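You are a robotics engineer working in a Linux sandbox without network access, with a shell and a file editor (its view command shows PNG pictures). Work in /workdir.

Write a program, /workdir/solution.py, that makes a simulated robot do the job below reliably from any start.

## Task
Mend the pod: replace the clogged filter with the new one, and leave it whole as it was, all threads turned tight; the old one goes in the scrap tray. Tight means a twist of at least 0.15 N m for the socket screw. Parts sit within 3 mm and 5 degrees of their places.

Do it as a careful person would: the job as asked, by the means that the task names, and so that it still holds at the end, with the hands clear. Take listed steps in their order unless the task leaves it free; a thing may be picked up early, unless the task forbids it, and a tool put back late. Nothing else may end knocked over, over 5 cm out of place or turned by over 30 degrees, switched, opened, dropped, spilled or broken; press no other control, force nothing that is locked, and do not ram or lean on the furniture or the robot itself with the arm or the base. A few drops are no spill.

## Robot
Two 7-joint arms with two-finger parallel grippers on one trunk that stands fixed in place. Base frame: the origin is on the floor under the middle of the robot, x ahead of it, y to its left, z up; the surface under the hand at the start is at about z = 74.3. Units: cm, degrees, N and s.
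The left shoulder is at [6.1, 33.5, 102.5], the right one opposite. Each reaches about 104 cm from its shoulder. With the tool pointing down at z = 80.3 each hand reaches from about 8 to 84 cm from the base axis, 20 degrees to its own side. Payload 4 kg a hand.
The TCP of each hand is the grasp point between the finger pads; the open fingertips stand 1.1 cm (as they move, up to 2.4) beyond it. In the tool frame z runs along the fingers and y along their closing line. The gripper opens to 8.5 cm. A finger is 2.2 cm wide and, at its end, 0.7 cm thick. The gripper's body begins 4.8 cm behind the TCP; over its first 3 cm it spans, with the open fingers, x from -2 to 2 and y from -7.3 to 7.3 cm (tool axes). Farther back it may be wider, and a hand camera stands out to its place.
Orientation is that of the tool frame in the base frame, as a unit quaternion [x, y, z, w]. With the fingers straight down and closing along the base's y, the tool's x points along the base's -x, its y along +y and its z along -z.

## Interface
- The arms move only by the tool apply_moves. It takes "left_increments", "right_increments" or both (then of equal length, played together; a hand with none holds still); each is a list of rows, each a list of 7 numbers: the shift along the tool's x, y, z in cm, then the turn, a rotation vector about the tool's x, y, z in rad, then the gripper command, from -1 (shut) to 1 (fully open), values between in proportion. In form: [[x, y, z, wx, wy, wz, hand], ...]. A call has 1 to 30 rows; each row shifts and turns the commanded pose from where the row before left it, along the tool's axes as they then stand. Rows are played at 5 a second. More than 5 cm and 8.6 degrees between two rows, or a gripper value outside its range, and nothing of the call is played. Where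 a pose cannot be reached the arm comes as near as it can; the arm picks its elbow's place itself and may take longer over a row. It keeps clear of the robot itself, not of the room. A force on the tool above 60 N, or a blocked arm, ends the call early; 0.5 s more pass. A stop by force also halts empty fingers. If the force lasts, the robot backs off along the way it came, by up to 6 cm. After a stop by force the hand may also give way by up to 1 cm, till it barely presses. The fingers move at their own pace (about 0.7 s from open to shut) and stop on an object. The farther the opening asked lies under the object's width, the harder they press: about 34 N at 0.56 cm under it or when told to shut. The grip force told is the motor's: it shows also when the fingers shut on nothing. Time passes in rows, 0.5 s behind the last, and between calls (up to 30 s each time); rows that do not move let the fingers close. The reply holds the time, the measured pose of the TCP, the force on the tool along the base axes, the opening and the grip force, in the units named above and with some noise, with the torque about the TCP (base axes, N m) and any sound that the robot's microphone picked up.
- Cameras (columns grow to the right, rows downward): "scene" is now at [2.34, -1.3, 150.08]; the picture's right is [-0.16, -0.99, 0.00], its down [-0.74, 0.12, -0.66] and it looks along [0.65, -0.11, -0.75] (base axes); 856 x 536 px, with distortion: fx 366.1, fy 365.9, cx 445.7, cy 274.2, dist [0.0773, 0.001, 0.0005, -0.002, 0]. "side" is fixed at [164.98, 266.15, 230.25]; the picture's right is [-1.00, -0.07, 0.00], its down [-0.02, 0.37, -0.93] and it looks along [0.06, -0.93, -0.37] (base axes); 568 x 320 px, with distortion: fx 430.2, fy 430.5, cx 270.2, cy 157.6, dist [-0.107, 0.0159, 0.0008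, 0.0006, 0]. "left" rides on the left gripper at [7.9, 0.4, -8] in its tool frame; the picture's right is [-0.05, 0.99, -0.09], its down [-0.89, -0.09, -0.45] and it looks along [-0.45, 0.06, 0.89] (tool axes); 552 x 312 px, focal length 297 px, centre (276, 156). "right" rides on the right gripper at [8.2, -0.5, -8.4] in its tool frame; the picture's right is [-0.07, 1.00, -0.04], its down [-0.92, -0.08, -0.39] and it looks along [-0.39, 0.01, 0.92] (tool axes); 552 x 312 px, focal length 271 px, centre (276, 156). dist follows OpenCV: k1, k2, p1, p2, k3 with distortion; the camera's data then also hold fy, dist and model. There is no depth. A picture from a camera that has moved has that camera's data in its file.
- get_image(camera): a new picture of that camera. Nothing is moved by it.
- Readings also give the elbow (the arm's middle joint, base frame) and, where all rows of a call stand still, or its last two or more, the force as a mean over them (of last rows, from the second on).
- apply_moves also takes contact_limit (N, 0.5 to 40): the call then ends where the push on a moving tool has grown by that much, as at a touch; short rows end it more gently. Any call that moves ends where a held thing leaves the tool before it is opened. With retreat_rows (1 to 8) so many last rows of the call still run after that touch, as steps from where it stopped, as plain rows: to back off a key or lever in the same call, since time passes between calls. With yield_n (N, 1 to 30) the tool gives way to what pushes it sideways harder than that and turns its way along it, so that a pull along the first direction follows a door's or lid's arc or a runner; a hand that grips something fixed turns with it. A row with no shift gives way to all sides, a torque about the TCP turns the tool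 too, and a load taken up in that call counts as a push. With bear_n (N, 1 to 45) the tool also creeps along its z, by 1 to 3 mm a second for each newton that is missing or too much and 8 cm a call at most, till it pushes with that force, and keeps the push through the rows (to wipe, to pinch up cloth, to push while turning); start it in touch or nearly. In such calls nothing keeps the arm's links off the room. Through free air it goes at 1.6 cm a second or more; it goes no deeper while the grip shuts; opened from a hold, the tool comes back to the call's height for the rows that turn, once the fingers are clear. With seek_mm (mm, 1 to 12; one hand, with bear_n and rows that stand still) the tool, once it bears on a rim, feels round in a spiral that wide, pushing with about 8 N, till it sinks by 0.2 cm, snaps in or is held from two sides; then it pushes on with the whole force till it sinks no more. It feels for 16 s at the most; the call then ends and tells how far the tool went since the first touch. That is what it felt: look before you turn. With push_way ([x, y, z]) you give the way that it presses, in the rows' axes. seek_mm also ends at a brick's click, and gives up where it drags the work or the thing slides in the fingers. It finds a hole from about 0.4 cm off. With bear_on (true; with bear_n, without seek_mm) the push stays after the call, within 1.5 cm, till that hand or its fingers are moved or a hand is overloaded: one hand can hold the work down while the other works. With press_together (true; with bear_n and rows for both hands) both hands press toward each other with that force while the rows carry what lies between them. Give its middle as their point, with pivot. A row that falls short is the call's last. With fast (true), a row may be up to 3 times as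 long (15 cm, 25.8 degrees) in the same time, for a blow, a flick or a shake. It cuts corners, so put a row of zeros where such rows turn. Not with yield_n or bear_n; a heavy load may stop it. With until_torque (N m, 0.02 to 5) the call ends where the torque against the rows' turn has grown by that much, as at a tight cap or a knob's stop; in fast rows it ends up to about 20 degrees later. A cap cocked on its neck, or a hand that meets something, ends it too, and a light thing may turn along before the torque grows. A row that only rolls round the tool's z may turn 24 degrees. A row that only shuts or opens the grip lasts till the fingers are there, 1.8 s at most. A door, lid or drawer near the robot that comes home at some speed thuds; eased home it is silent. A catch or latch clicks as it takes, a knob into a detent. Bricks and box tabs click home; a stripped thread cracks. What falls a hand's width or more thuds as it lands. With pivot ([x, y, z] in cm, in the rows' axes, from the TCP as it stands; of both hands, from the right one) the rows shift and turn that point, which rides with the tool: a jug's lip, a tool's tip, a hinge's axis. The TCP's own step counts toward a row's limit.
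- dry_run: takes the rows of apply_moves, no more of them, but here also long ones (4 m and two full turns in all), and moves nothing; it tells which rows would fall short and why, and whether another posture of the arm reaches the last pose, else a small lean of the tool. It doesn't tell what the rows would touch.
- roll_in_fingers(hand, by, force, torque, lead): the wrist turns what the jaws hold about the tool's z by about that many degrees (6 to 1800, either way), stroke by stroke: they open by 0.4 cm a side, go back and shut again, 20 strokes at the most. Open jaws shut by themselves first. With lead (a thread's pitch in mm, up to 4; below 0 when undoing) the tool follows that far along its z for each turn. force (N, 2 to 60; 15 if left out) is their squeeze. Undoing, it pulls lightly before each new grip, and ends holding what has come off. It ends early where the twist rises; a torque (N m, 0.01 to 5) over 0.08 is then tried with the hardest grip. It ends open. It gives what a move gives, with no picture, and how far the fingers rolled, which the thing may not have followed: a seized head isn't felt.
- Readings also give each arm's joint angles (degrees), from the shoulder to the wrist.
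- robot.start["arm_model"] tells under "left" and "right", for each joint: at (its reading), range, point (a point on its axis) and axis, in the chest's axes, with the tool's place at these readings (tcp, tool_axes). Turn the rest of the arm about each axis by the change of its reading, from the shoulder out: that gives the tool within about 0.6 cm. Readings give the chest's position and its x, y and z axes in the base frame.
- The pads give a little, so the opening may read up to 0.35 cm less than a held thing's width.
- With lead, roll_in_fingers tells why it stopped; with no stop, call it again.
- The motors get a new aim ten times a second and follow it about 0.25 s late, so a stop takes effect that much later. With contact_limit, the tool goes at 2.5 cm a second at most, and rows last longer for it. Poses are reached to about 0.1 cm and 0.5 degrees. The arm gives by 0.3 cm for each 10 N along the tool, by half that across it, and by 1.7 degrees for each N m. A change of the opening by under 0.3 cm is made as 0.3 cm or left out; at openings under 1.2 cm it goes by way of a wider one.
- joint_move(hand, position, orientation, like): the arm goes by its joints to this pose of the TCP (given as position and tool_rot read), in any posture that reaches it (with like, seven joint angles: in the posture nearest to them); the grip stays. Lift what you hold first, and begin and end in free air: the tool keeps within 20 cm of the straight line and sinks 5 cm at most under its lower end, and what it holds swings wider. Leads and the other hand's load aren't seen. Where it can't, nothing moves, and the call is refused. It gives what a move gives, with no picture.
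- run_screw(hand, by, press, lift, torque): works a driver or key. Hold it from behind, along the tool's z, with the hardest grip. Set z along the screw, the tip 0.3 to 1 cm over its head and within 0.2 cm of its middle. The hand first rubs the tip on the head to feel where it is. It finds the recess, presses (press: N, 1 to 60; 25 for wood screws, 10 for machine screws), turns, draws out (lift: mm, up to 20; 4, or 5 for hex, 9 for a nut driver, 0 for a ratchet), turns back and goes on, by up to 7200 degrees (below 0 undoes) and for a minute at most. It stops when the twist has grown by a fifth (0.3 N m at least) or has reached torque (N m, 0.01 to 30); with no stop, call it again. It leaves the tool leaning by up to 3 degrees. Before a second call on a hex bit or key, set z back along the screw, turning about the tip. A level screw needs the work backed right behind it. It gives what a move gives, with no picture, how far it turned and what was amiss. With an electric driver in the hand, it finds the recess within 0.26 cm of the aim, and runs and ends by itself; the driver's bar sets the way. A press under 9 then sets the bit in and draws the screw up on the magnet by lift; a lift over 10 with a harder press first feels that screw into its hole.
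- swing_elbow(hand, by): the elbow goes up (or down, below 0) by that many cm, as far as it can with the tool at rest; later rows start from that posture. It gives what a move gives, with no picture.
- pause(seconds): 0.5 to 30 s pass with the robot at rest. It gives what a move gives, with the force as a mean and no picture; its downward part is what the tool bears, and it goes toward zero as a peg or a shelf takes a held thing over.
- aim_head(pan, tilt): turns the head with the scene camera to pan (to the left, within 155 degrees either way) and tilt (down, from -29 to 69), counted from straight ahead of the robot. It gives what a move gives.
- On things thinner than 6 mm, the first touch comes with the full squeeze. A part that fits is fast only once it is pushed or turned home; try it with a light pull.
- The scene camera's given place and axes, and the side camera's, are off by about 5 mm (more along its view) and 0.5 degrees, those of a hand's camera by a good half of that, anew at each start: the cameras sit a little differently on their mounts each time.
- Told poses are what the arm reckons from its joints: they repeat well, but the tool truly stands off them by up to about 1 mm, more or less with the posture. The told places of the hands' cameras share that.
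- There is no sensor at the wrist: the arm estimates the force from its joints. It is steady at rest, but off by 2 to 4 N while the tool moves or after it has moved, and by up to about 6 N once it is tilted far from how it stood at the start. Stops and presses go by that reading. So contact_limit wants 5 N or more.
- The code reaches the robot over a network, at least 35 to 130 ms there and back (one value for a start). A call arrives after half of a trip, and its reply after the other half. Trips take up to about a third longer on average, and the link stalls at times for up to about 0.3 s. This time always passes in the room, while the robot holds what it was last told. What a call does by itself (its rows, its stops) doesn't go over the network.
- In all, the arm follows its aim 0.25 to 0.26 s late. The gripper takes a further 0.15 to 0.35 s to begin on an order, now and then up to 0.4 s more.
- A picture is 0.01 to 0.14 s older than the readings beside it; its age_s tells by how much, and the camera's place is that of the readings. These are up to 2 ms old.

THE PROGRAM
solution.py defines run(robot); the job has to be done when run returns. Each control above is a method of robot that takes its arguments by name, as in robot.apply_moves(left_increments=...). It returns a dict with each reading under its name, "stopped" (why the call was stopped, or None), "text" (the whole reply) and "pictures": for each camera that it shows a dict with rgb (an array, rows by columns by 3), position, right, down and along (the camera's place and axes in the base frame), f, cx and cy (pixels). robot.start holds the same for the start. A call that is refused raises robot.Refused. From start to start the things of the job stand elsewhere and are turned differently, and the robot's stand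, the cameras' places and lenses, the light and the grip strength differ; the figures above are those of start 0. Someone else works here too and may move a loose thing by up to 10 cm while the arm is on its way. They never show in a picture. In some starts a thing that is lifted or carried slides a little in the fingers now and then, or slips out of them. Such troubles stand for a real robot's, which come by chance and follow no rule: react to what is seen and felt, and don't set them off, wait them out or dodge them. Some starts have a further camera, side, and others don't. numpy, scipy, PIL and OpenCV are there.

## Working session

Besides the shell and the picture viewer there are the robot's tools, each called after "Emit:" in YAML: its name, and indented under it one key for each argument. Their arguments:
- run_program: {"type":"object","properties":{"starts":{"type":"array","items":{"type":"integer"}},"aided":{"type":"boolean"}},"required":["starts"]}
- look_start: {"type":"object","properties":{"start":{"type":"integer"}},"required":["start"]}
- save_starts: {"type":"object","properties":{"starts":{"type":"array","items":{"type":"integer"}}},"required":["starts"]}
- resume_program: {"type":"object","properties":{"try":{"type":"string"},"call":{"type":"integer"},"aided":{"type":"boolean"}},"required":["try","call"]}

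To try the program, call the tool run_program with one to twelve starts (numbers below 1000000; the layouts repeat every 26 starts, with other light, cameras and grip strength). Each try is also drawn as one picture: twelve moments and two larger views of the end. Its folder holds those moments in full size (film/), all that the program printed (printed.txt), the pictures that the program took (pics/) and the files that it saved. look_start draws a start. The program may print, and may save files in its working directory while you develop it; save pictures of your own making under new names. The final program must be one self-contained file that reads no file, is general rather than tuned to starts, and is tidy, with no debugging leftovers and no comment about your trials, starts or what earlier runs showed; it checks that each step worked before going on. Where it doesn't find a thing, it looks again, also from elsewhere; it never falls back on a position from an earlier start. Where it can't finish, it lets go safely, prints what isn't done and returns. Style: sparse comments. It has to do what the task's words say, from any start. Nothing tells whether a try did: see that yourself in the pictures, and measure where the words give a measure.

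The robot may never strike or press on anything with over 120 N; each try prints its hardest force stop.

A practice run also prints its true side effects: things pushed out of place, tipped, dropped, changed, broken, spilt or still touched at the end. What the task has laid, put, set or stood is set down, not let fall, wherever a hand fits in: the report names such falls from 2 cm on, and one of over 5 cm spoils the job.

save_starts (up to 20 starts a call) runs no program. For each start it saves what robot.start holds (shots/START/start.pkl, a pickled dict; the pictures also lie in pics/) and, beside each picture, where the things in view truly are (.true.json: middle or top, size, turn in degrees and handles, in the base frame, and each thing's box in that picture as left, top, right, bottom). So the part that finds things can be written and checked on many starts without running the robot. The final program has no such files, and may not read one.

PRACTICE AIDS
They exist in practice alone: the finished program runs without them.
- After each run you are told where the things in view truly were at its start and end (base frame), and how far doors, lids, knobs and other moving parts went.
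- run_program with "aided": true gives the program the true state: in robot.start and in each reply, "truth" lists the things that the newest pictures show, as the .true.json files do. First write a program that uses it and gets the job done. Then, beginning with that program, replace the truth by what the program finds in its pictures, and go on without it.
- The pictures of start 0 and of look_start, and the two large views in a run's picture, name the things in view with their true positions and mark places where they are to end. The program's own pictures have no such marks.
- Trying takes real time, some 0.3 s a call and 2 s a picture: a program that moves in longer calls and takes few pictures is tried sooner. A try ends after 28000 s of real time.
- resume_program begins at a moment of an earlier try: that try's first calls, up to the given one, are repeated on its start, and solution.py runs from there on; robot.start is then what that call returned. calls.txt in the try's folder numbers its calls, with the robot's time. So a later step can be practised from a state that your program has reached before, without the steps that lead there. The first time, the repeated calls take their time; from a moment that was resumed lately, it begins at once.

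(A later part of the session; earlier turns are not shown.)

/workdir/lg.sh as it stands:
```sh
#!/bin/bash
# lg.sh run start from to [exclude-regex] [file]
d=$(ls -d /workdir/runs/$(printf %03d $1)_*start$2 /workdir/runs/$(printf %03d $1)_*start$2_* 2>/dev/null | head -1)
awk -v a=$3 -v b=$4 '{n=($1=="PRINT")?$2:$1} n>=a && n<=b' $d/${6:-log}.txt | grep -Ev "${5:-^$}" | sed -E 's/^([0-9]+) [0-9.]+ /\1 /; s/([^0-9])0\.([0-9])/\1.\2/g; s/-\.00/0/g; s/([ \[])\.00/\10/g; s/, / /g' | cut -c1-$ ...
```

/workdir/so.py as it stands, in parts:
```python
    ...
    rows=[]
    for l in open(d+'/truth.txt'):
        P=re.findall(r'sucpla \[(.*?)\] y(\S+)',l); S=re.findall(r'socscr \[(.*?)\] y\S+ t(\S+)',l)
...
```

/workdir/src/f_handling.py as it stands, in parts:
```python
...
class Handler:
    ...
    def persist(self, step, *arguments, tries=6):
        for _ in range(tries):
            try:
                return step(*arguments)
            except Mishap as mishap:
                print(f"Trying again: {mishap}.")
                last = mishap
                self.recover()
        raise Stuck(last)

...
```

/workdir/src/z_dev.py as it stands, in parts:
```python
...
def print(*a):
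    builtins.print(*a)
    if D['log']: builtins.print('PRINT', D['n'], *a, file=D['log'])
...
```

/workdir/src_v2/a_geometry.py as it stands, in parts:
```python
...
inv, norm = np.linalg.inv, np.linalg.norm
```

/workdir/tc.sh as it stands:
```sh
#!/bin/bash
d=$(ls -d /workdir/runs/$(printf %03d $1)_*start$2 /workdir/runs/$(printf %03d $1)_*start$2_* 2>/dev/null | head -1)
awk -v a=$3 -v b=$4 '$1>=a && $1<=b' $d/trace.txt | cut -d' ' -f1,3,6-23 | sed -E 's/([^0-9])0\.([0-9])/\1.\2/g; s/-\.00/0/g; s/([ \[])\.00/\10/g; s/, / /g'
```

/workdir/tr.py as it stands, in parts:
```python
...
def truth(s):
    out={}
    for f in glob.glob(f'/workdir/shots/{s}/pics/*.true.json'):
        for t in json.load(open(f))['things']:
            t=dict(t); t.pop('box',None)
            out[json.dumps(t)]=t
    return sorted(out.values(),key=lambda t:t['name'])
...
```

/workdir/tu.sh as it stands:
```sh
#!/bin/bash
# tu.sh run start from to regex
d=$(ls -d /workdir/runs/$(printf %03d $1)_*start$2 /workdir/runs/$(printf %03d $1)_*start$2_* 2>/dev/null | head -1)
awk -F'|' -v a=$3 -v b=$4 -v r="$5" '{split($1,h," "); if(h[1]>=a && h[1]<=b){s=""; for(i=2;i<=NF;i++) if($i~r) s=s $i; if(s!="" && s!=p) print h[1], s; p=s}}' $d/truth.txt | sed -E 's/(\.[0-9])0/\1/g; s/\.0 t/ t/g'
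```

```bash
cd /workdir && W=130 ./lg.sh 28 0 30 245 'reg|gauge' | tail -62 | cut -c1-110; ./tu.sh 28 0 30 260 socscr | sed 's/socscr//g' | cut -c1-100 | head -30
```

```text
31 follow hex key .85 [0 0 0 -.04 .08 .08] ERR [.18 -.03 -.06] yaw -9.8/-10.0 tilt .3/0 #12
34 taken 2.10 33.50 ERR [.18 -.01 -.06] yaw -9.5/-10.0 tilt .1/0
36 watch 10.73 [[-2.79 -52.21 0] 55.98 126.77] [.97 0 -.26] [-1.00 0 0]
43 peck 0 66 .43 [0 0] [-.03 .04] [-.05 .03]
44 stroke .40 0 [-1.00 -.30 2.10] [.11 -.11 .01]
49 peck 0 16.00 .41 [0 0] [.02 .08] [-.03 0]
50 stroke .37 .16 [-2.30 -.90 3.20] [-.24 .25 -.05]
55 peck 0 16.00 .41 [0 0] [.04 .04] [.01 -.01]
56 stroke .40 .47 [-3.40 2.10 3.00] [-.22 .16 -.17]
61 peck 0 16.00 .37 [0 0] [.04 .01] [-.03 .02]
62 stroke .37 .78 [-3.50 -.60 1.70] [.03 -.04 .06]
67 peck 0 16.00 .04 [0 0] [.06 .03] [-.01 .05]
72 peck 1 16.00 .33 [-.04 .04] [.02 .02] [.03 .02]
73 stroke .32 1.09 [-.60 .20 2.40] [-.19 .16 -.05]
78 peck 0 16.00 .38 [0 0] [0 .02] [-.01 .03]
79 stroke .37 1.40 [.10 .40 1.80] [-.30 .07 -.09]
84 peck 0 16.00 .38 [0 0] [.08 0] [0 .02]
85 stroke .34 1.71 [-.40 1.70 4.30] [-.28 .46 -.06]
90 peck 0 16.00 .37 [0 0] [.01 .03] [.01 -.05]
91 stroke .35 2.03 [-2.00 1.70 5.30] [-.17 .24 -.13]
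96 peck 0 16.00 -.12 [0 0] [.02 -.07] [.06 -.11]
101 peck 1 16.00 .38 [-.04 .04] [.01 .07] [.02 -.01]
102 stroke .36 2.34 [-.80 -.50 2.30] [-.16 -.12 -.19]
107 peck 0 16.00 .35 [0 0] [.11 -.02] [-.01 -.08]
108 stroke .32 2.65 [-2.90 -.10 2.70] [-.41 -.23 -.07]
113 peck 0 16.00 .35 [0 0] [.02 .03] [-.01 -.03]
114 stroke .33 2.96 [1.40 -.10 .10] [.12 -.23 -.07]
119 peck 0 16.00 .37 [0 0] [-.01 -.04] [0 -.04]
120 stroke .34 3.27 [-1.10 .60 1.70] [-.17 -.01 -.10]
125 peck 0 16.00 .39 [0 0] [.01 .02] [0 -.04]
126 stroke .39 3.58 [.30 .10 1.90] [.20 .15 -.03]
131 peck 0 16.00 .42 [0 0] [.02 -.02] [.02 -.06]
132 stroke .44 3.89 [1.10 1.10 2.50] [-.30 .26 -.06]
138 watch 10.87 [[27.83 -44.26 0] 5.82 -147.85] [.79 .56 -.26] [-.94 -.35 0]
145 peck 0 66 .42 [0 0] [.09 -.02] [.08 -.03]
146 stroke .42 0 [1.00 .80 3.20] [-.05 .16 .08]
151 peck 0 16.00 -.02 [0 0] [.10 .01] [-.05 .02]
156 peck 1 16.00 .43 [-.04 .04] [-.04 .01] [.03 .02]
157 stroke .42 -.01 [.90 .50 2.40] [0 .14 -.08]
162 peck 0 16.00 .38 [0 0] [.07 .05] [.02 -.06]
163 stroke .38 .14 [-.60 1.10 2.00] [-.14 -.19 .05]
168 peck 0 16.00 .39 [0 0] [-.01 -.04] [.02 -.04]
169 stroke .38 .28 [2.30 -.90 1.40] [.08 .06 -.04]
174 peck 0 16.00 -.14 [0 0] [.08 -.01] [.03 -.11]
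179 peck 1 16.00 -.09 [-.04 .04] [-.05 -.11] [.03 .02]
184 peck 2 16.00 -.02 [.01 -.08] [.01 .06] [.03 .08]
189 peck 3 16.00 0 [.06 .08] [.03 .04] [-.06 -.05]
194 peck 4 16.00 .35 [-.12 -.02] [.01 -.01] [.10 .01]
195 stroke .34 .42 [1.80 .80 .50] [-.40 -.37 -.12]
200 peck 0 16.00 -.14 [0 0] [.08 -.01] [-.01 -.02]
205 peck 1 16.00 -.15 [-.04 .04] [.05 .07] [.03 -.06]
210 peck 2 16.00 -.18 [.01 -.08] [-.03 .01] [.03 -.06]
215 peck 3 16.00 -.12 [.06 .08] [-.04 -.01] [-.04 -.02]
220 peck 4 16.00 -.14 [-.12 -.02] [-.02 0] [.03 -.10]
225 peck 5 66 -.06 [0 0] [.02 -.05] [.15 -.01]
230 peck 6 66 -.16 [-.04 .04] [-.04 -.03] [.02 -.12]
235 peck 7 66 -.21 [.01 -.08] [.07 .03] [.12 -.03]
240 peck 8 66 -.22 [.06 .08] [.01 -.11] [-.01 -.13]
245 peck 9 66 -.25 [-.12 -.02] [0 0] [.13 -.06]
31   [71.0 3.5 81.0] y-100 t0   [68.8 -8.9 81.0] y-100 t0 
47   [71.0 3.5 81.1] y-2 t0   [68.8 -8.9 81.0] y-100 t0 
53   [71.0 3.5 81.1] y118 t0   [68.8 -8.9 81.0] y-100 t0 
59   [71.0 3.5 81.1] y-122 t0   [68.8 -8.9 81.0] y-100 t0 
65   [71.0 3.5 81.2] y-3 t0   [68.8 -8.9 81.0] y-100 t0 
70   [71.0 3.5 81.2] y4 t0   [68.8 -8.9 81.0] y-100 t0 
76   [71.0 3.5 81.2] y117 t0   [68.8 -8.9 81.0] y-100 t0 
82   [71.0 3.5 81.3] y-123 t0   [68.8 -8.9 81.0] y-100 t0 
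88   [71.0 3.5 81.3] y-2 t0   [68.8 -8.9 81.0] y-100 t0 
94   [71.0 3.5 81.4] y119 t0   [68.8 -8.9 81.0] y-100 t0 
99   [71.0 3.5 81.4] y125 t0   [68.8 -8.9 81.0] y-100 t0 
105   [71.0 3.5 81.4] y-122 t0   [68.8 -8.9 81.0] y-100 t0 
111   [71.0 3.5 81.4] y-2 t0   [68.8 -8.9 81.0] y-100 t0 
117   [71.0 3.5 81.5] y118 t0   [68.8 -8.9 81.0] y-100 t0 
123   [71.0 3.5 81.5] y-122 t0   [68.8 -8.9 81.0] y-100 t0 
129   [71.0 3.6 81.5] y1 t0   [68.8 -8.9 81.0] y-100 t0 
134   [71.0 3.5 81.5] y118 t0   [68.8 -8.9 81.0] y-100 t0 
149   [71.0 3.5 81.5] y118 t0   [68.8 -8.9 81.0] y-41 t0 
154   [71.0 3.5 81.5] y118 t0   [68.8 -8.9 81.0] y-35 t0 
160   [71.0 3.5 81.5] y118 t0   [68.8 -8.9 81.1] y19 t0 
166   [71.0 3.5 81.5] y118 t0   [68.8 -8.9 81.1] y78 t0 
172   [71.0 3.5 81.5] y118 t0   [68.8 -8.9 81.1] y140 t0 
177   [71.0 3.5 81.5] y118 t0   [68.8 -8.9 81.1] y154 t0 
182   [71.0 3.5 81.5] y118 t0   [68.8 -8.9 81.1] y168 t0 
187   [71.0 3.5 81.5] y118 t0   [68.8 -8.9 81.1] y-178 t0 
192   [71.0 3.5 81.5] y118 t0   [68.8 -8.9 81.1] y-162 t0 
198   [71.0 3.5 81.5] y118 t0   [68.8 -8.9 81.2] y-100 t0 
203   [71.0 3.5 81.5] y118 t0   [68.8 -8.9 81.2] y-91 t0 
208   [71.0 3.5 81.5] y118 t0   [68.8 -8.9 81.2] y-83 t0 
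213   [71.0 3.5 81.5] y118 t0   [68.8 -8.9 81.2] y-69 t0 
```

```bash
cd /workdir && W=130 ./lg.sh 28 6 30 75 | cut -c1-120; grep peck runs/028_start6/log.txt | awk '{printf "%s ", $6}'; echo; ./tu.sh 28 6 30 190 'socscr' | awk '{printf "%s ", $6}'; echo;  ./tu.sh 28 6 30 60 'socscr|hexkey' | cut -c1-150
```

```text
31 follow hex key .77 [0 0 0 .03 -.03 .15] ERR [-.10 -.02 -.20] yaw 3.6/3.0 tilt .4/0 #12
34 taken 2.10 63.80 ERR [-.10 -.10 -.20] yaw 3.7/3.0 tilt .5/0
36 watch 12.10 [[14.48 -60.14 0] 70.83 58.15] [.93 -.25 -.26] [-.87 .50 0]
39 reg .60 [-.04 -.13 -.03]
39 reg .81 [-.01 -.10 -.01]
39 gauge [.67 .70] [-.16 .01 .16 .63] ERR [-.04 .10 -.02] yaw -120.1/240.0 tilt .8/1 #13
41 reg .60 [-.05 -.13 -.03]
41 gauge [.64] [-.01 0 .01 .22] ERR [.02 .05 -.02] yaw -123.2/237.0 tilt .3/0 #14
43 peck 0 66 .29 [0 0] [-.05 .07] [-.05 .07]
46 reg .60 [-.05 -.13 -.04]
46 gauge [.64] [-.02 0 -.01 -.06] ERR [-.02 .08 .01] yaw -122.9/237.0 tilt .2/1 #15
48 peck 1 66 .27 [-.04 .04] [-.06 .03] [-.01 .04]
51 reg .60 [-.05 -.13 -.04]
51 gauge [.64] [.04 0 -.06 .10] ERR [.08 .03 -.02] yaw -122.6/237.0 tilt .2/0 #16
53 peck 2 66 -.17 [.01 -.08] [-.06 .03] [.08 -.03]
56 reg .60 [-.05 -.13 -.03]
56 gauge [.62] [-.04 0 .03 -.02] ERR [.02 .05 -.06] yaw -122.6/237.0 tilt .2/0 #17
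58 peck 3 66 -.11 [.06 .08] [.04 .02] [-.07 .01]
61 reg .59 [-.05 -.13 -.04]
61 gauge [.64] [0 0 .09 .01] ERR [.03 .04 -.09] yaw -123.0/237.0 tilt .2/0 #18
63 peck 4 66 -.32 [-.12 -.02] [-.03 .03] [.01 -.05]
66 reg .60 [-.05 -.13 -.04]
66 gauge [.64] [-.03 0 -.06 .06] ERR [.03 .09 -.04] yaw -123.3/237.0 tilt .2/0 #19
68 peck 5 66 -.25 [.11 -.07] [.04 -.03] [.08 .03]
71 reg .60 [-.05 -.13 -.04]
71 gauge [.65] [.02 0 0 .06] ERR [-.01 .07 -.05] yaw -122.8/237.0 tilt .1/0 #20
73 peck 6 66 -.29 [-.04 .14] [-.01 .04] [-.04 -.11]
0.29 0.27 -0.17 -0.11 -0.32 -0.25 -0.29 -0.37 0.13 -0.39 -0.33 0.22 -0.39 -0.40 -0.47 -0.39 -0.36 -0.45 -0.46 -0.53 -0.49 -0.62 -0.50 -0.50 -0.62 -0.59 -0.66 -0.65 -0.63 -0.11 
y-87 y-33 y30 y82 y143 y-160 y-120 y-56 y-5 y28 y55 y100 y151 y-158 y-131 y-91 y-45 y1 y49 y87 y129 y-175 y-131 y-102 y-49 y6 y49 y103 y148 y-155 
31  socscr [67.8 30.2 79.9] y-87 t0  socscr [68.5 17.6 79.9] y-87 t0  hexkey [65.9 54.3 79.4] y-87 t0 
34  socscr [67.8 30.2 79.9] y-87 t0  socscr [68.5 17.6 79.9] y-87 t0  hexkey [65.9 54.4 79.4] y-87 t0 
38  socscr [67.8 30.2 79.9] y-87 t0  socscr [68.5 17.6 79.9] y-87 t0  hexkey [67.7 30.2 88.5] y150 t1 
41  socscr [67.8 30.2 79.9] y-87 t0  socscr [68.5 17.6 79.9] y-87 t0  hexkey [67.7 30.1 88.0] y147 t0 
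46  socscr [67.8 30.2 79.9] y-33 t0  socscr [68.5 17.6 79.9] y-87 t0  hexkey [67.7 30.1 88.0] y147 t1 
51  socscr [67.8 30.2 79.9] y30 t0  socscr [68.5 17.6 79.9] y-87 t0  hexkey [67.6 30.0 87.9] y147 t0 
56  socscr [67.8 30.2 79.9] y82 t0  socscr [68.5 17.6 79.9] y-87 t0  hexkey [67.8 30.2 88.1] y147 t0 
```

```bash
cd /workdir && grep -h " pod \[" runs/028_start*/log.txt | sed -E 's/^[0-9]+ [0-9.]+ pod //; s/ yaw.*//' | paste - - | sed -E 's/\[[0-9.]+ -?[0-9.]+ ([0-9.]+) [-0-9. ]+\]/z\1/g'; cat sv.py; python3 sv.py 28:6 13 s=2
```

```text
4 17.1 spot pod [0.50 0.61] ERR [-0.61 0.74 0.05]	z74.24 [0.90 0.84 0.88] ERR [0.13 -0.08 -0.01]
z74.20 [0.84] ERR [-0.03 -0.10 -0.05]	4 16.7 spot pod [0.50 0.63] ERR [-0.62 -0.62 0.25]
z73.98 [0.81 0.89 0.77] ERR [0.12 -0.05 -0.07]	z73.91 [0.87] ERR [-0.05 -0.17 -0.14]
4 17.9 spot pod [0.62] ERR [0.17 0.73 0.25]	z74.05 [0.81 0.78 0.88] ERR [-0.08 0.02 0.00]
z74.04 [0.91] ERR [-0.06 -0.11 -0.01]	4 17.1 spot pod [0.45 0.52 0.65] ERR [-0.83 -0.49 -0.05]
z74.24 [0.81 0.92 0.80] ERR [-0.03 0.02 -0.11]	z74.20 [0.93] ERR [-0.06 -0.05 -0.15]
4 17.2 spot pod [0.56 0.67] ERR [-1.03 0.16 0.45]	z73.76 [0.74 0.93 0.79] ERR [0.07 0.00 -0.09]
z73.74 [0.88] ERR [0.05 -0.04 -0.11]	4 17.1 spot pod [0.59] ERR [-0.42 -0.92 -0.35]
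z74.54 [0.82 0.85 0.79] ERR [-0.06 -0.04 -0.11]	z74.55 [0.86] ERR [-0.07 -0.05 -0.10]
4 18.2 spot pod [0.42 0.65] ERR [-1.44 -1.21 0.05]	z74.15 [0.79 0.89 0.81] ERR [0.04 -0.09 -0.10]
z74.14 [0.93] ERR [0.02 -0.02 -0.11]	4 16.3 spot pod [0.59 0.60] ERR [-0.44 0.29 0.05]
z74.22 [0.82 0.81 0.79] ERR [-0.05 -0.05 -0.03]	z74.23 [0.95] ERR [-0.01 -0.11 -0.02]
4 16.9 spot pod [0.46 0.63] ERR [-0.26 -0.18 1.15]	z72.90 [0.77 0.79 0.77] ERR [-0.02 -0.03 -0.25]
z72.93 [0.80] ERR [0.02 0.05 -0.22]	4 16.6 spot pod [0.53 0.62] ERR [-1.04 0.20 0.75]
z73.62 [0.80 0.73 0.76] ERR [0.03 0.16 0.07]	z73.57 [0.93] ERR [0.09 0.04 0.02]
4 16.6 spot pod [0.46 0.63] ERR [0.23 -0.45 -0.25]	z74.43 [0.79 0.79 0.78] ERR [0.03 -0.00 -0.12]
z74.47 [0.95] ERR [0.06 0.05 -0.08]	4 17.1 spot pod [0.61] ERR [-1.76 1.20 0.45]
z73.79 [0.92 0.79 0.85] ERR [0.02 -0.01 -0.06]	z73.77 [0.93] ERR [0.07 -0.01 -0.08]
"""sv.py RUNGLOB n1 n2 ... [s=scale] [c=cols] [crop=WxH] : overlay saved fits"""
import sys,glob,pickle,re
sys.path.insert(0,'/workdir/src')
from b_vision import *
def mk(d):
    s=Shape.__new__(Shape); s.__dict__.update(d); return s
def loadshot(f):
    D=pickle.load(open(f,'rb')); v=View.__new__(View); v.__dict__.update(D['view'])
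    v.rgb=cv2.imdecode(v.rgb,1); v.image=cv2.GaussianBlur(v.rgb.astype(np.float32),(0,0),0.7)
    v.screens=[(mk(s),p) for s,p in v.screens]; v.hands=[(mk(s),p) for s,p in v.hands]
    D['view']=v; D['shape']=mk(D['shape']); return D
def draw(view,items,sc=2,crop=None,label=''):
    im=cv2.resize(np.ascontiguousarray(view.rgb[...,::-1]),None,fx=sc,fy=sc,interpolation=cv2.INTER_CUBIC); allp=[]
    for (shape,pose),col in zip(items,[(255,0,255)]*99):
        if pose is None: continue
        _,px,n,_=view.edges(shape,pose); allp.append(px)
        for p,q in zip(px,n):
            c=((p+.5)*sc-.5); t=q[::-1]*[1,-1]*1.0
            cv2.line(im,tuple(np.round((c-t)*16).astype(int).tolist()),tuple(np.round((c+t)*16).astype(int).tolist()),col,1,cv2.LINE_AA,4)
    if crop:
        a=np.concatenate(allp) if allp else []; c=((a.min(0)+a.max(0))/2*sc) if len(a) else view.size*sc/2
        im=cv2.getRectSubPix(im,crop,(round(c[0]),round(c[1])))
    cv2.putText(im,label,(4,14),0,0.45,(0,255,255),1)
    return im
def sheet(ims,cols,name='a'):
    h=max(i.shape[0] for i in ims); w=max(i.shape[1] for i in ims)
    W=np.zeros((h*((len(ims)+cols-1)//cols),w*cols,3),np.uint8)
    for k,i in enumerate(ims): W[k//cols*h:k//cols*h+i.shape[0],k%cols*w:k%cols*w+i.shape[1]]=i
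    cv2.imwrite(f'/workdir/pics/{name}.png',W)
def rundir(tag):
    r,s=tag.split(':'); return glob.glob(f'/workdir/runs/{int(r):03}_*start{s}')[0] if glob.glob(f'/workdir/runs/{int(r):03}_*start{s}') else glob.glob(f'/workdir/runs/{int(r):03}_*start{s}_*')[0]
if __name__=='__main__':
    o=dict(s='1',c='3',crop=''); ims=[]
    for a in sys.argv[1:]:
        if '=' in a: k,v=a.split('='); o[k]=v
    crop=tuple(map(int,o['crop'].split('x'))) if o['crop'] else None
    for a in sys.argv[1:]:
        if ':' in a: d=rundir(a); tag=a
        elif '=' not in a:
            lo,_,hi=a.partition('-')
            for n in range(int(lo),int(hi or lo)+1):
                D=loadshot(f'{d}/s{n:03}.pkl'); ims.append(draw(D['view'],[(D['shape'],D['pose'])],float(o['s']),crop,f'{tag}#{n} '+D['text'][:34]))
    sheet(ims,min(int(o['c']),len(ims)))
```

View /workdir/pics/a.png

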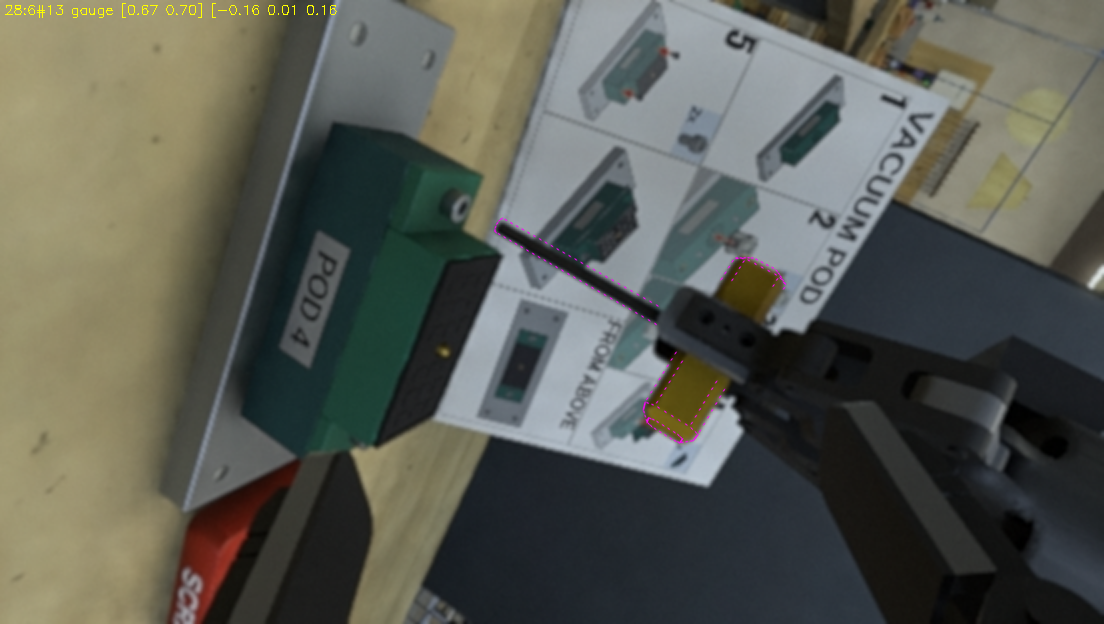

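```bash
cd /workdir && for s in 10 14 9 5 2; do echo "== $s"; grep -E "reply|watch|PRINT|key plan" runs/028_start$s/log.txt | grep -v "contact\b.*grown" | sed -E 's/hand out of reach, approached as far as the arm can//; s/Trying again: //' | cut -c1-150 | head -${N:-13}; done; cat t4.py | head -40
```

```text
== 10
25 59.0 key plan 21.28 [[-3.98 -23.73 0.00] -9.95 1.54]
35 73.7 watch 10.23 [[-1.54 -47.95 0.00] 48.13 127.97] [0.97 0.00 -0.26] [-1.00 -0.00 0.00]
81 153.9 reply move [left : row 1 (row 1: joint 4 at its end (1 is at the shoulder); short by 0.9 cm and 3.0 degrees)]
PRINT 81 the left arm was stopped on its way.
82 155.6 reply creep [left : row 5 (row 5: joint 4 at its end (1 is at the shoulder); short by 0.5 cm and 0.0 degrees)]
134 210.3 key plan 21.37 [[-4.24 -24.11 0.00] -9.82 1.36]
144 223.5 watch 10.23 [[-1.66 -47.95 0.00] 48.21 127.74] [0.97 -0.00 -0.26] [-1.00 0.00 -0.00]
215 341.2 reply move [left : row 1 (row 1: joint 4 at its end (1 is at the shoulder); short by 0.1 cm and 4.0 degrees)]
PRINT 215 the left arm was stopped on its way.
216 342.7 reply creep [left : row 4 (row 4: joint 4 at its end (1 is at the shoulder); short by 0.6 cm and 0.0 degrees)]
241 372.4 key plan 21.44 [[-3.36 -24.13 0.00] -10.43 2.06]
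251 386.1 watch 10.23 [[-1.73 -47.95 0.00] 48.27 127.60] [0.97 -0.00 -0.26] [-1.00 0.00 -0.00]
261 406.1 reply move [left : row 9 (row 9: joint 4 at its end (1 is at the shoulder); short by 0.1 cm and 4.0 degrees)]
== 14
25 59.5 key plan 7.43 [[-0.52 -0.17 0.00] 21.24 -12.84]
35 74.7 watch 11.65 [[-1.01 -61.68 0.00] 77.55 34.04] [0.84 -0.48 -0.26] [-0.87 0.50 -0.00]
36 85.4 reply move [right : row 30 (row 30: the arm would meet the other arm; short by 2.6 cm and 5.0 degrees)]
PRINT 36 the right arm was stopped on its way.
56 112.0 key plan 7.42 [[-0.00 -0.14 0.00] 20.88 -12.37]
66 126.2 watch 12.08 [[4.79 -40.00 0.00] 71.32 75.35] [0.88 -0.23 -0.42] [-0.87 0.50 -0.00]
137 275.3 watch 11.05 [[50.23 4.79 0.00] 6.91 -48.69] [-0.41 0.87 -0.26] [-0.64 0.77 0.00]
228 437.8 reply creep [stopped in row 5 (left hand): the force on the tool changed by as much as was asked; the commanded pose now lies on the row's l
PRINT 230 the left hand met resistance.
231 440.8 key plan 3.88 [[-1.60 0.67 0.00] 21.74 -13.14]
241 457.8 watch 11.05 [[50.22 4.84 0.00] 6.91 -48.63] [-0.41 0.87 -0.26] [-0.64 0.76 0.00]
274 493.8 reply undo [stopped in row 3 (left hand): the arm was blocked; the commanded pose is now the measured one]
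PRINT 274 the key could not be turned.
== 9
25 56.9 key plan 19.02 [[-2.42 -23.85 0.00] -5.03 0.33]
35 71.5 watch 10.98 [[4.59 -49.31 0.00] 51.65 127.17] [0.96 0.08 -0.26] [-0.98 0.17 0.00]
132 238.9 watch 11.74 [[-3.16 -39.40 0.00] 44.48 124.35] [0.90 -0.08 -0.42] [-0.98 -0.17 0.00]
350 523.5 reply seat [stopped in row 10 (left hand): the arm was blocked; the commanded pose is now the measured one]
351 524.5 reply undo [stopped in row 3 (left hand): the torque grew by the amount asked; the commanded pose is now the measured one]
PRINT 351 the key could not be turned.
352 525.7 reply creep [stopped in row 3 (left hand): the force on the tool changed by as much as was asked; the commanded pose now lies on the row's l
486 650.5 reply creep [stopped in row 8 (left hand): the force on the tool changed by as much as was asked; the commanded pose now lies on the row's l
490 654.6 reply let_go [heard: thud]
PRINT 623 the hex key did not go down into its place.
746 898.0 reply creep [stopped in row 9 (right hand): the force on the tool changed by as much as was asked; the commanded pose now lies on the row's 
749 901.0 reply set_fingers [heard: thud, thud]
PRINT 850 the hex key is not where it should be.
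== 5
25 57.4 key plan 10.80 [[2.03 -11.75 0.00] 10.20 -0.10]
35 72.4 watch 11.57 [[-6.92 -53.72 0.00] 67.56 105.05] [0.96 -0.08 -0.26] [-0.94 0.34 0.00]
97 203.8 watch 10.89 [[7.15 -53.68 0.00] 52.77 134.78] [0.95 0.17 -0.26] [-0.98 -0.17 0.00]
PRINT 181 the key has shifted in the fingers.
307 426.6 reply creep [stopped in row 11 (left hand): the force on the tool changed by as much as was asked; the commanded pose now lies on the row's 
PRINT 444 the hex key did not go down into its place.
470 567.9 key plan 6.49 [[1.71 -11.97 0.00] 10.49 -0.09]
480 583.9 watch 10.89 [[7.19 -53.68 0.00] 52.74 134.85] [0.95 0.17 -0.26] [-0.98 -0.17 0.00]
PRINT 659 the key does not go into the socket.
682 848.3 key plan 6.51 [[0.55 -12.24 0.00] 11.40 -1.31]
692 861.9 watch 10.89 [[7.39 -53.65 0.00] 52.60 135.21] [0.95 0.17 -0.26] [-0.98 -0.18 -0.00]
725 897.7 reply seat [stopped in row 8 (left hand): the torque grew by the amount asked; the commanded pose is now the measured one]
PRINT 871 the key does not go into the socket.
== 2
26 63.8 key plan 7.67 [[-0.49 -0.13 0.00] 13.67 1.01]
36 79.6 watch 11.99 [[-10.60 -65.14 0.00] 75.04 25.10] [0.74 -0.62 -0.26] [-0.77 0.64 0.00]
37 85.7 reply move [right : row 27 (row 27: the arm would meet the other arm; short by 1.5 cm and 3.0 degrees)]
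PRINT 37 the right arm was stopped on its way.
57 111.5 key plan 7.66 [[-0.18 -0.12 0.00] 13.44 1.36]
67 126.0 watch 11.99 [[-10.60 -65.14 0.00] 75.04 25.10] [0.74 -0.62 -0.26] [-0.77 0.64 0.00]
68 132.1 reply move [right : row 27 (row 27: the arm would meet the other arm; short by 1.5 cm and 3.0 degrees)]
PRINT 68 the right arm was stopped on its way.
88 157.6 key plan 7.66 [[0.13 -0.11 0.00] 13.22 1.48]
98 172.0 watch 11.99 [[-10.60 -65.14 0.00] 75.04 25.10] [0.74 -0.62 -0.26] [-0.77 0.64 0.00]
99 178.2 reply move [right : row 27 (row 27: the arm would meet the other arm; short by 1.4 cm and 2.0 degrees)]
PRINT 99 the right arm was stopped on its way.
121 205.1 key plan 7.66 [[0.01 -0.28 0.00] 13.33 1.48]
import sys,pickle,time; sys.path.insert(0,'src')
from g_job import *
import f_handling as F, g_job as G
np.set_printoptions(precision=1,suppress=True)
class R: start=pickle.load(open('shots/1/start.pkl','rb'))
def nt(*a,**k):
    if a[0]=='watch': print('%.0f lean%.0f tw%.0f dip%.0f as%.0f'%(a[1],norm(a[2][0]),a[2][2],-np.degrees(np.arcsin(a[3][2])),np.degrees(np.arccos(abs(a[3][:2]@a[4][:2])/norm(a[3][:2])))),end=' ')
F.note=G.note=nt
Arm.pose=property(lambda s:s.__dict__.get('aim',np.eye(4) if 0 else None) if 'aim' in s.__dict__ else (shift(*s.read('position'))@turn(np.degrees(Rotation.from_quat(s.read('tool_rot')).as_rotvec()))))
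def tv(s,arm,goal):
    arm.aim=goal
    if not arm.held: print('d%.0f sp%.0f'%(norm(place_of(goal@arm.camera-s.arm.aim@s.arm.hold@shift(z=3))),norm(arm.wrist(goal))),end=' | ')
Handler.travel=tv; Thread.gauge=lambda *a:0
def tk(s,thing,arm,grip): s.arm=arm; arm.held=thing; arm.hold=inv(grip.pose); arm.opening=2.2; print(arm.side[0],round(180-tilt_of(grip.pose)),end=': ')
Handler.take=tk; Arm.width=property(lambda s:s.opening)
for x,y,yaw in((69.9,-2.7,-10),(70.6,-9.2,-8),(72,3,0),(71,13.7,10),(71.2,26.5,14),(64,23,9)):
    j=Job(R); h=j.handler; b=h.bench; b.pod.pose=upright((x,y,74.3),yaw); b.pod.shape=BODY; b.plate.pose=b.pod.pose@shift(z=6.2); b.rack.pose=b.pod.pose@shift(-.5,26); b.key.pose=b.rack.pose@shift(0,4.5,.6)
    b.leaflet.pose=b.pod.pose@shift(14); b.leaflet.shape=Shape([np.array([(x, y, z) for x, z in ((0, 0), (19, 0), (17, 28)) for y in (-40,20)])])
    for a in h.arms: a.aim=a.home
    j.take_key(j.threads)
    for t in j.threads:
        for way in (1,-1):
            try: t.approach(way)
            except Mishap as m: print('NONE',end=' | ')
            if h.watcher: h.watcher.aim=h.watcher.home
    print()
```

```bash
cd /workdir && W=130 ./lg.sh 28 9 322 356 'reg' | cut -c1-110;  ./tu.sh 28 9 310 360 'socscr|hexkey' | sed 's/socscr//g; s/hexkey//' | cut -d' ' -f1,9-| cut -c1-100; ./tc.sh 28 9 344 353; echo; W=130 ./lg.sh 28 14 215 278 reg;  ./tu.sh 28 14 170 280 'socscr' | sed 's/socscr//g' | cut -c1-100; ./tc.sh 28 14 227 231;  ./tc.sh 28 14 272 275
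```

```text
323 gauge [.79] [.01 0 -.02 0] ERR [0 -.10 0] yaw -88.2/-88.0 tilt .1/0 #63
325 peck 3 16.00 -.13 [.06 .08] [.05 0] [.08 -.01]
328 gauge [.79] [.04 0 -.12 .08] ERR [.13 -.06 -.04] yaw -87.9/-88.0 tilt .1/0 #64
330 peck 4 16.00 -.04 [-.12 -.02] [-.03 .03] [.05 -.04]
333 gauge [.81] [-.07 0 .14 .01] ERR [.03 -.08 .06] yaw -82.9/-83.0 tilt .1/0 #65
335 peck 5 66 -.17 [0 0] [.02 -.04] [.16 -.10]
338 gauge [.80] [0 0 -.06 .02] ERR [-.03 -.08 -.07] yaw -83.3/-83.0 tilt .2/0 #66
340 peck 6 66 -.12 [-.04 .04] [.03 .01] [.15 0]
343 gauge [.78] [0 0 0 -.03] ERR [.02 -.03 -.07] yaw -83.0/-83.0 tilt .2/0 #67
345 peck 7 66 -.10 [.01 -.08] [.09 .01] [.04 -.06]
348 gauge [.80] [-.03 0 -.03 .03] ERR [0 -.02 -.06] yaw -83.2/-83.0 tilt .1/0 #68
350 reply seat [stopped in row 10 (left hand): the arm was blocked; the commanded pose is now the measured one
350 peck 8 66 .77 [.06 .08] [.04 -.03] [0 0]
351 reply undo [stopped in row 3 (left hand): the torque grew by the amount asked; the commanded pose is now t
PRINT 351 Trying again: the key could not be turned.
352 reply creep [stopped in row 3 (left hand): the force on the tool changed by as much as was asked; the comm
313   [67.9 -9.5 81.1] y19 t0   [67.6 -9.4 89.4] y-178 t0 
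318   [67.9 -9.6 81.1] y31 t0   [67.7 -9.5 89.4] y-178 t1 
323   [67.9 -9.5 81.1] y37 t0   [67.8 -9.4 89.4] y-178 t0 
328   [67.9 -9.6 81.1] y43 t0   [67.5 -9.5 89.3] y-178 t0 
333   [67.9 -9.5 81.1] y55 t0   [67.8 -9.3 89.5] y-173 t0 
338   [67.9 -9.5 81.1] y99 t0   [67.7 -9.3 89.3] y-173 t0 
343   [67.9 -9.5 81.1] y148 t0   [67.8 -9.5 89.4] y-173 t0 
348   [67.9 -9.5 81.1] y-166 t0   [67.8 -9.4 89.3] y-173 t0 
357   [68.1 -9.4 81.1] y-127 t24   [70.8 26.9 86.1] y-96 t4
359   [68.1 -9.4 81.1] y-127 t24   [70.8 26.9 86.0] y-96 t4
344 move [67.79 -9.54 92.61] d [.09 .01 .05] [-.19 .05 .10] F [1.1 2.0 .9] .02 w 2.18 39.8
345 seat [67.75 -9.66 92.36] d [.04 -.06 .65] [-.31 -.35 -.05] F [.6 2.2 8.3] .04 w 2.18 39.8
346 draw_out [67.74 -9.53 93.93] d [.04 -.02 .07] [.27 0 .02] F [2.4 1.8 1.0] -.18 w 2.18 39.5
347 move [67.75 -9.42 93.80] d [-.01 -.04 -.06] [.06 -.09 -.19] F [2.7 1.1 1.9] -.08 w 2.18 40.3
349 move [67.80 -9.43 92.63] d [.04 -.03 .04] [.10 -.21 0] F [2.2 1.9 .3] -.12 w 2.18 40.0
350 seat [67.83 -9.70 91.50] d [.04 -.26 -.24] [.09 3.66 -17.24] F [4.3 2.8 -.3] -2.75 w 5.17 37.2
351 undo [67.90 -9.58 91.47] d [.11 -.14 -.27] [-.25 4.21 -19.56] F [5.3 1.1 2.2] -2.06 w 5.0 36.7
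352 creep [67.81 -9.57 91.63] d [-.09 .01 -1.84] [-.17 .29 .04] F [.9 1.1 2.0] .03 w 2.28 39.4
353 creep [67.91 -9.54 91.93] d [.08 .03 -.10] [-.07 .14 -.03] F [1.0 1.5 .3] -.09 w 2.28 39.3

215 gauge [.53 .53 .53 .51 .48 .53] [0 -.02 0] ERR [0 -.10 -.14] yaw 158.0/89.0 tilt .3/0 #43
220 put socket screw [.03 .02 -.01]
224 follow socket screw .76 [-.02 -.12 0 0 0 0] ERR [.04 -.06 -.09] yaw 158.3/89.0 tilt .0/0 #44
224 plan socket screw left 1.06 [12.00 -61.08] [12.00 -29.60] [60.66 43.88 77.86]
226 follow socket screw .75 [.02 .12 0 0 0 0] ERR [-.01 .07 -.09] yaw 8.4/220.0 tilt .0/0 #45
228 reply creep [stopped in row 5 (left hand): the force on the tool changed by as much as was asked; the commanded pose now lies 
PRINT 230 Trying again: the left hand met resistance.
231 key plan 3.88 [[-1.60 .67 0] 21.74 -13.14]
233 follow hex key .55 [0 0 0 .14 .11 -.16] ERR [.26 .03 -.14] yaw 8.4/9.0 tilt 1.7/2 #46
236 follow hex key .50 [0 0 0 -.12 .04 .25] ERR [.26 .04 -.14] yaw 8.7/9.0 tilt 1.8/2 #47
239 taken 2.10 96.90 ERR [.27 -.01 -.14] yaw 8.8/9.0 tilt 1.9/2
241 watch 11.05 [[50.22 4.84 0] 6.91 -48.63] [-.41 .87 -.26] [-.64 .76 0]
244 gauge [.43 .44] [-.02 .03 .13 -1.15] ERR [.01 -.07 .05] yaw -139.8/220.0 tilt 1.2/2 #48
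246 gauge [.63] [0 0 .04 -1.17] ERR [.02 -.02 .02] yaw -148.1/212.0 tilt 1.4/1 #49
248 peck 0 16.00 -.22 [0 0] [-.01 .02] [-.05 -.10]
251 gauge [.63] [.03 0 -.01 -.28] ERR [.05 .04 .03] yaw -148.1/212.0 tilt .1/0 #50
253 peck 1 16.00 -.21 [-.04 .04] [.01 -.01] [-.02 -.09]
256 gauge [.63] [-.04 0 .01 .09] ERR [0 -.04 .02] yaw -148.1/212.0 tilt .3/0 #51
258 peck 2 16.00 -.21 [.01 -.08] [0 .02] [-.03 -.01]
261 gauge [.61] [.02 0 -.02 -.12] ERR [.09 -.01 .05] yaw -148.0/212.0 tilt .2/0 #52
263 peck 3 16.00 -.09 [.06 .08] [.02 .07] [-.04 -.08]
266 gauge [.62] [-.02 0 .02 -.03] ERR [.11 -.02 .03] yaw -148.1/212.0 tilt .1/0 #53
268 peck 4 16.00 -.23 [-.12 -.02] [.03 .04] [-.09 0]
271 gauge [.59] [.04 0 -.01 -.24] ERR [.03 .01 .05] yaw -143.0/217.0 tilt .3/0 #54
273 peck 5 66 .57 [0 0] [-.06 0] [-.46 .06]
274 reply undo [stopped in row 3 (left hand): the arm was blocked; the commanded pose is now the measured one]
PRINT 274 Trying again: the key could not be turned.
275 reply creep [stopped in row 3 (left hand): the force on the tool changed by as much as was asked; the commanded pose now lies 
172   [63.3 29.5 81.1] y-150 t0   [65.2 17.0 81.0] y9 t0 
178   [63.3 29.5 81.1] y-150 t0   [65.2 17.0 81.1] y-112 t0 
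183   [63.3 29.5 81.1] y-150 t0   [65.2 17.0 81.1] y130 t0 
215   [60.1 48.0 81.6] y-1 t0   [65.2 17.0 81.1] y130 t0 
224   [60.1 48.0 79.0] y-1 t0   [65.2 17.0 81.1] y130 t0 
251   [60.1 48.0 79.0] y-1 t0   [65.2 17.0 81.1] y141 t0 
256   [60.1 48.0 79.0] y-1 t0   [65.2 17.0 81.1] y154 t0 
261   [60.1 48.0 79.0] y-1 t0   [65.2 17.0 81.1] y166 t0 
266   [60.1 48.0 79.0] y-1 t0   [65.2 17.0 81.1] y-174 t0 
271   [60.1 48.0 79.0] y-1 t0   [65.2 17.0 81.1] y-161 t0 
280   [60.1 48.0 79.0] y-1 t0   [65.2 17.0 81.1] y-125 t0 
227 move [65.24 16.96 86.15] d [.03 .02 -.03] [.13 .03 -.04] F [1.0 -1.8 .1] .09 w 2.84 .1
228 creep [65.21 16.96 85.15] d [0 .02 1.47] [.13 .03 -.04] F [-1.4 .0 .2] .07 w 2.87 .4
229 creep [65.22 16.96 85.14] d [.01 .01 .39] [.16 .01 0] F [-2.1 .3 5.4] .09 w 2.87 1.0
230 creep [65.22 16.96 85.47] d [.01 -.01 .02] [.09 -.07 -.01] F [-.3 -1.5 -1.7] -.07 w 2.84 .1
231 creep [65.17 16.97 87.45] d [-.04 0 0] [0 -.15 -.10] F [.4 -2.0 -.5] -.12 w 2.84 .0
272 move [64.69 16.66 92.74] d [-.06 0 .02] [-.02 .33 -.02] F [.7 -.7 -.9] .13 w 2.15 96.2
273 seat [64.81 16.49 91.86] d [-.46 .06 -.01] [-.53 -.33 -15.20] F [-1.5 12.1 -.1] -9.43 w 4.52 96.8
274 undo [64.80 16.51 91.86] d [-.29 -.95 -.01] [-.53 1.22 163.72] F [-1.4 6.3 .2] -3.75 w 4.61 96.7
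275 creep [64.77 16.41 92.07] d [-.03 -.10 -1.79] [.50 -.40 -5.53] F [2.4 -1.1 .9] .01 w 2.2 96.9
```

```bash
cd /workdir && cat > pq.py <<'EOF'
"""pq.py run start : per peck true screw turns, depth"""
import sys,re,glob,numpy as np
def load(run,st):
    d=glob.glob(f'/workdir/runs/{int(run):03}_*start{st}')[0]
    T=[]; acc=[0,0]; last=[None,None]; p0=None
    for l in open(d+'/truth.txt'):
        n=int(l.split()[0]); S=[(np.array(m[0].split(),float),float(m[1]),float(m[2])) for m in re.findall(r'socscr \[(.*?)\] y(\S+) t(\S+)',l)]
        K=[(np.array(m[0].split(),float),float(m[1]),float(m[2])) for m in re.findall(r'hexkey \[(.*?)\] y(\S+) t(\S+)',l)]
        if p0 is None and len(S)==2: p0=[s[0] for s in S]
        if p0 is None: continue
        for s in S:
            i=int(np.argmin([np.linalg.norm(s[0]-p) for p in p0]))
            T.append((n,i,s,K[0] if K else None))
    L=[l.split() for l in open(d+'/log.txt')]
    return T,L,p0
if __name__=='__main__':
    T,L,p0=load(*sys.argv[1:3]); lo,hi=(int(sys.argv[3]),int(sys.argv[4])) if len(sys.argv)>3 else (0,1e9)
    y0=T[0][2][1]
    for l in L:
        if len(l)>2 and l[2] in('peck','reply') and lo<=int(l[0])<=hi:
            if l[2]=='reply': print('STOP',end=' '); continue
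            c=[t for t in T if t[0]<int(l[0]) and t[3] is not None and np.linalg.norm((t[3][0]-t[2][0])[:2])<3][-1]
            print(f"{(c[2][1]-y0)%360:.0f}{'t%.0f'%c[2][2] if c[2][2] else ''}:{l[5].replace('0.','.')}",end=' ')
    print()
EOF
python3 pq.py 28 5 97 1200; echo; python3 pq.py 28 9 132 355
```

```text
0:.45 89:-.06 105:-.06 112:.02 125:.03 140:.39 269:-.10 273:-.09 288:-.10 297:.02 311:-.12 320:.02 23:-.14 63:-.15 108:.31 STOP 209:.30 218:.29 217:-.17 230:-.23 235:-.18 246:-.10 308:-.11 10:-.15 73:-.24 79:-.15 144:-.26 168:-.29 168:-.30 214:-.31 235:-.38 298:-.35 327:-.37 335:-.35 9:-.37 21:-.38 47:-.38 91:-.38 99:-.45 151:-.43 206:-.44 241:-.48 303:-.49 332:-.50 33:-.47 46:-.50 49:-.48 48:-.50 47:-.47 48:-.47 47:-.49 48:-.35 46:-.46 49:-.46 49:-.34 46:-.35 STOP 45:.03 87:.02 151:-.03 211:-.47 266:.01 330:-.44 33:-.49 79:-.00 149:-.49 185:-.47 240:-.47 269:-.50 323:-.48 21:-.46 66:-.47 121:-.49 169:-.51 197:-.50 258:-.48 323:-.49 21:-.45 75:-.46 92:-.47 145:-.48 176:-.49 226:-.48 282:-.49 297:-.48 350:-.47 32:-.49 86:-.01 102:-.50 105:-.35 113:-.38 124:-.37 144:-.01 209:.01 270:-.01 329:-.44 7:-.38 78:-.02 149:-.51 186:-.47 247:-.40 312:-.47 355:-.39 60:-.50 96:-.50 157:-.47 217:-.48 271:-.48 327:-.46 1:-.48 63:-.49 118:-.48 171:-.51 228:-.45 287:-.48 341:-.48 23:-.49 64:-.51 118:-.51 146:-.50 203:-.47 256:-.51 287:-.40 294:-.38 303:-.03 336:.02 333:-.69 STOP 339:-.01 

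0:.37 44:.38 104:-.16 117:.34 164:.43 225:.40 285:.43 345:.32 44:.36 104:.33 165:.38 225:.34 285:.33 344:.29 350:.38 45:.34 105:.33 166:.37 225:.35 285:.39 345:.33 45:.40 105:.31 164:.32 225:.34 285:.33 345:.28 349:.35 46:.34 107:-.07 114:-.10 126:-.18 132:-.13 138:-.04 150:-.17 194:-.12 243:-.10 STOP 289:.77 STOP STOP 
```

```bash
cd /workdir && grep -l -E "seek_mm|spiral" -r --include=*.py . | head; ls runs | grep -v '^02[5-8]' | tr '\n' ' '; cat xb.sh xo.sh; cat xh.py 2>/dev/null | head -60; ls *.py *.md 2>/dev/null | tr '\n' ' '
```

```text
./runs/007_start1/solution.py
./runs/011_start1/solution.py
./runs/009_start1/solution.py
./runs/008_start1/solution.py
./runs/014_start10/solution.py
./runs/006_start1/solution.py
./runs/013_start1/solution.py
003_start0 004_start1 005_start1 006_start1 007_start1 008_start1 009_start1 010_start1 011_start1 012_start1 013_start1 014_start10 015_start1 015_start10 016_start0 016_start11 016_start12 016_start13 016_start14 016_start15 016_start2 016_start3 016_start4 016_start5 016_start7 016_start9 017_start2 017_start4 017_start6 018_start0 018_start10 018_start12 018_start14 018_start2 018_start4 018_start6 018_start9 019_start9 020_start9 021_start9 022_start9 023_start9 024_start9 #!/bin/bash
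cat /workdir/src/a_geometry.py /workdir/xl.py - > /workdir/solution.py
#!/bin/bash
d=$(ls -dt /workdir/runs/*/ | head -1); sed -E 's/,//g; s/  +/ /g; s/\[ /[/g; s/ \]/]/g; s/([^0-9])0\.([0-9])/\1.\2/g' $d/x.txt
build.py d_col.py d_parts.py d_parts2.py d_pod.py dev.py df.py ed.py lib0.py lib1.py mont.py pq.py sl.py so.py solution.py sv.py t1.py t2.py t3.py t4.py t_find.py tr.py xl.py xt.py 
```

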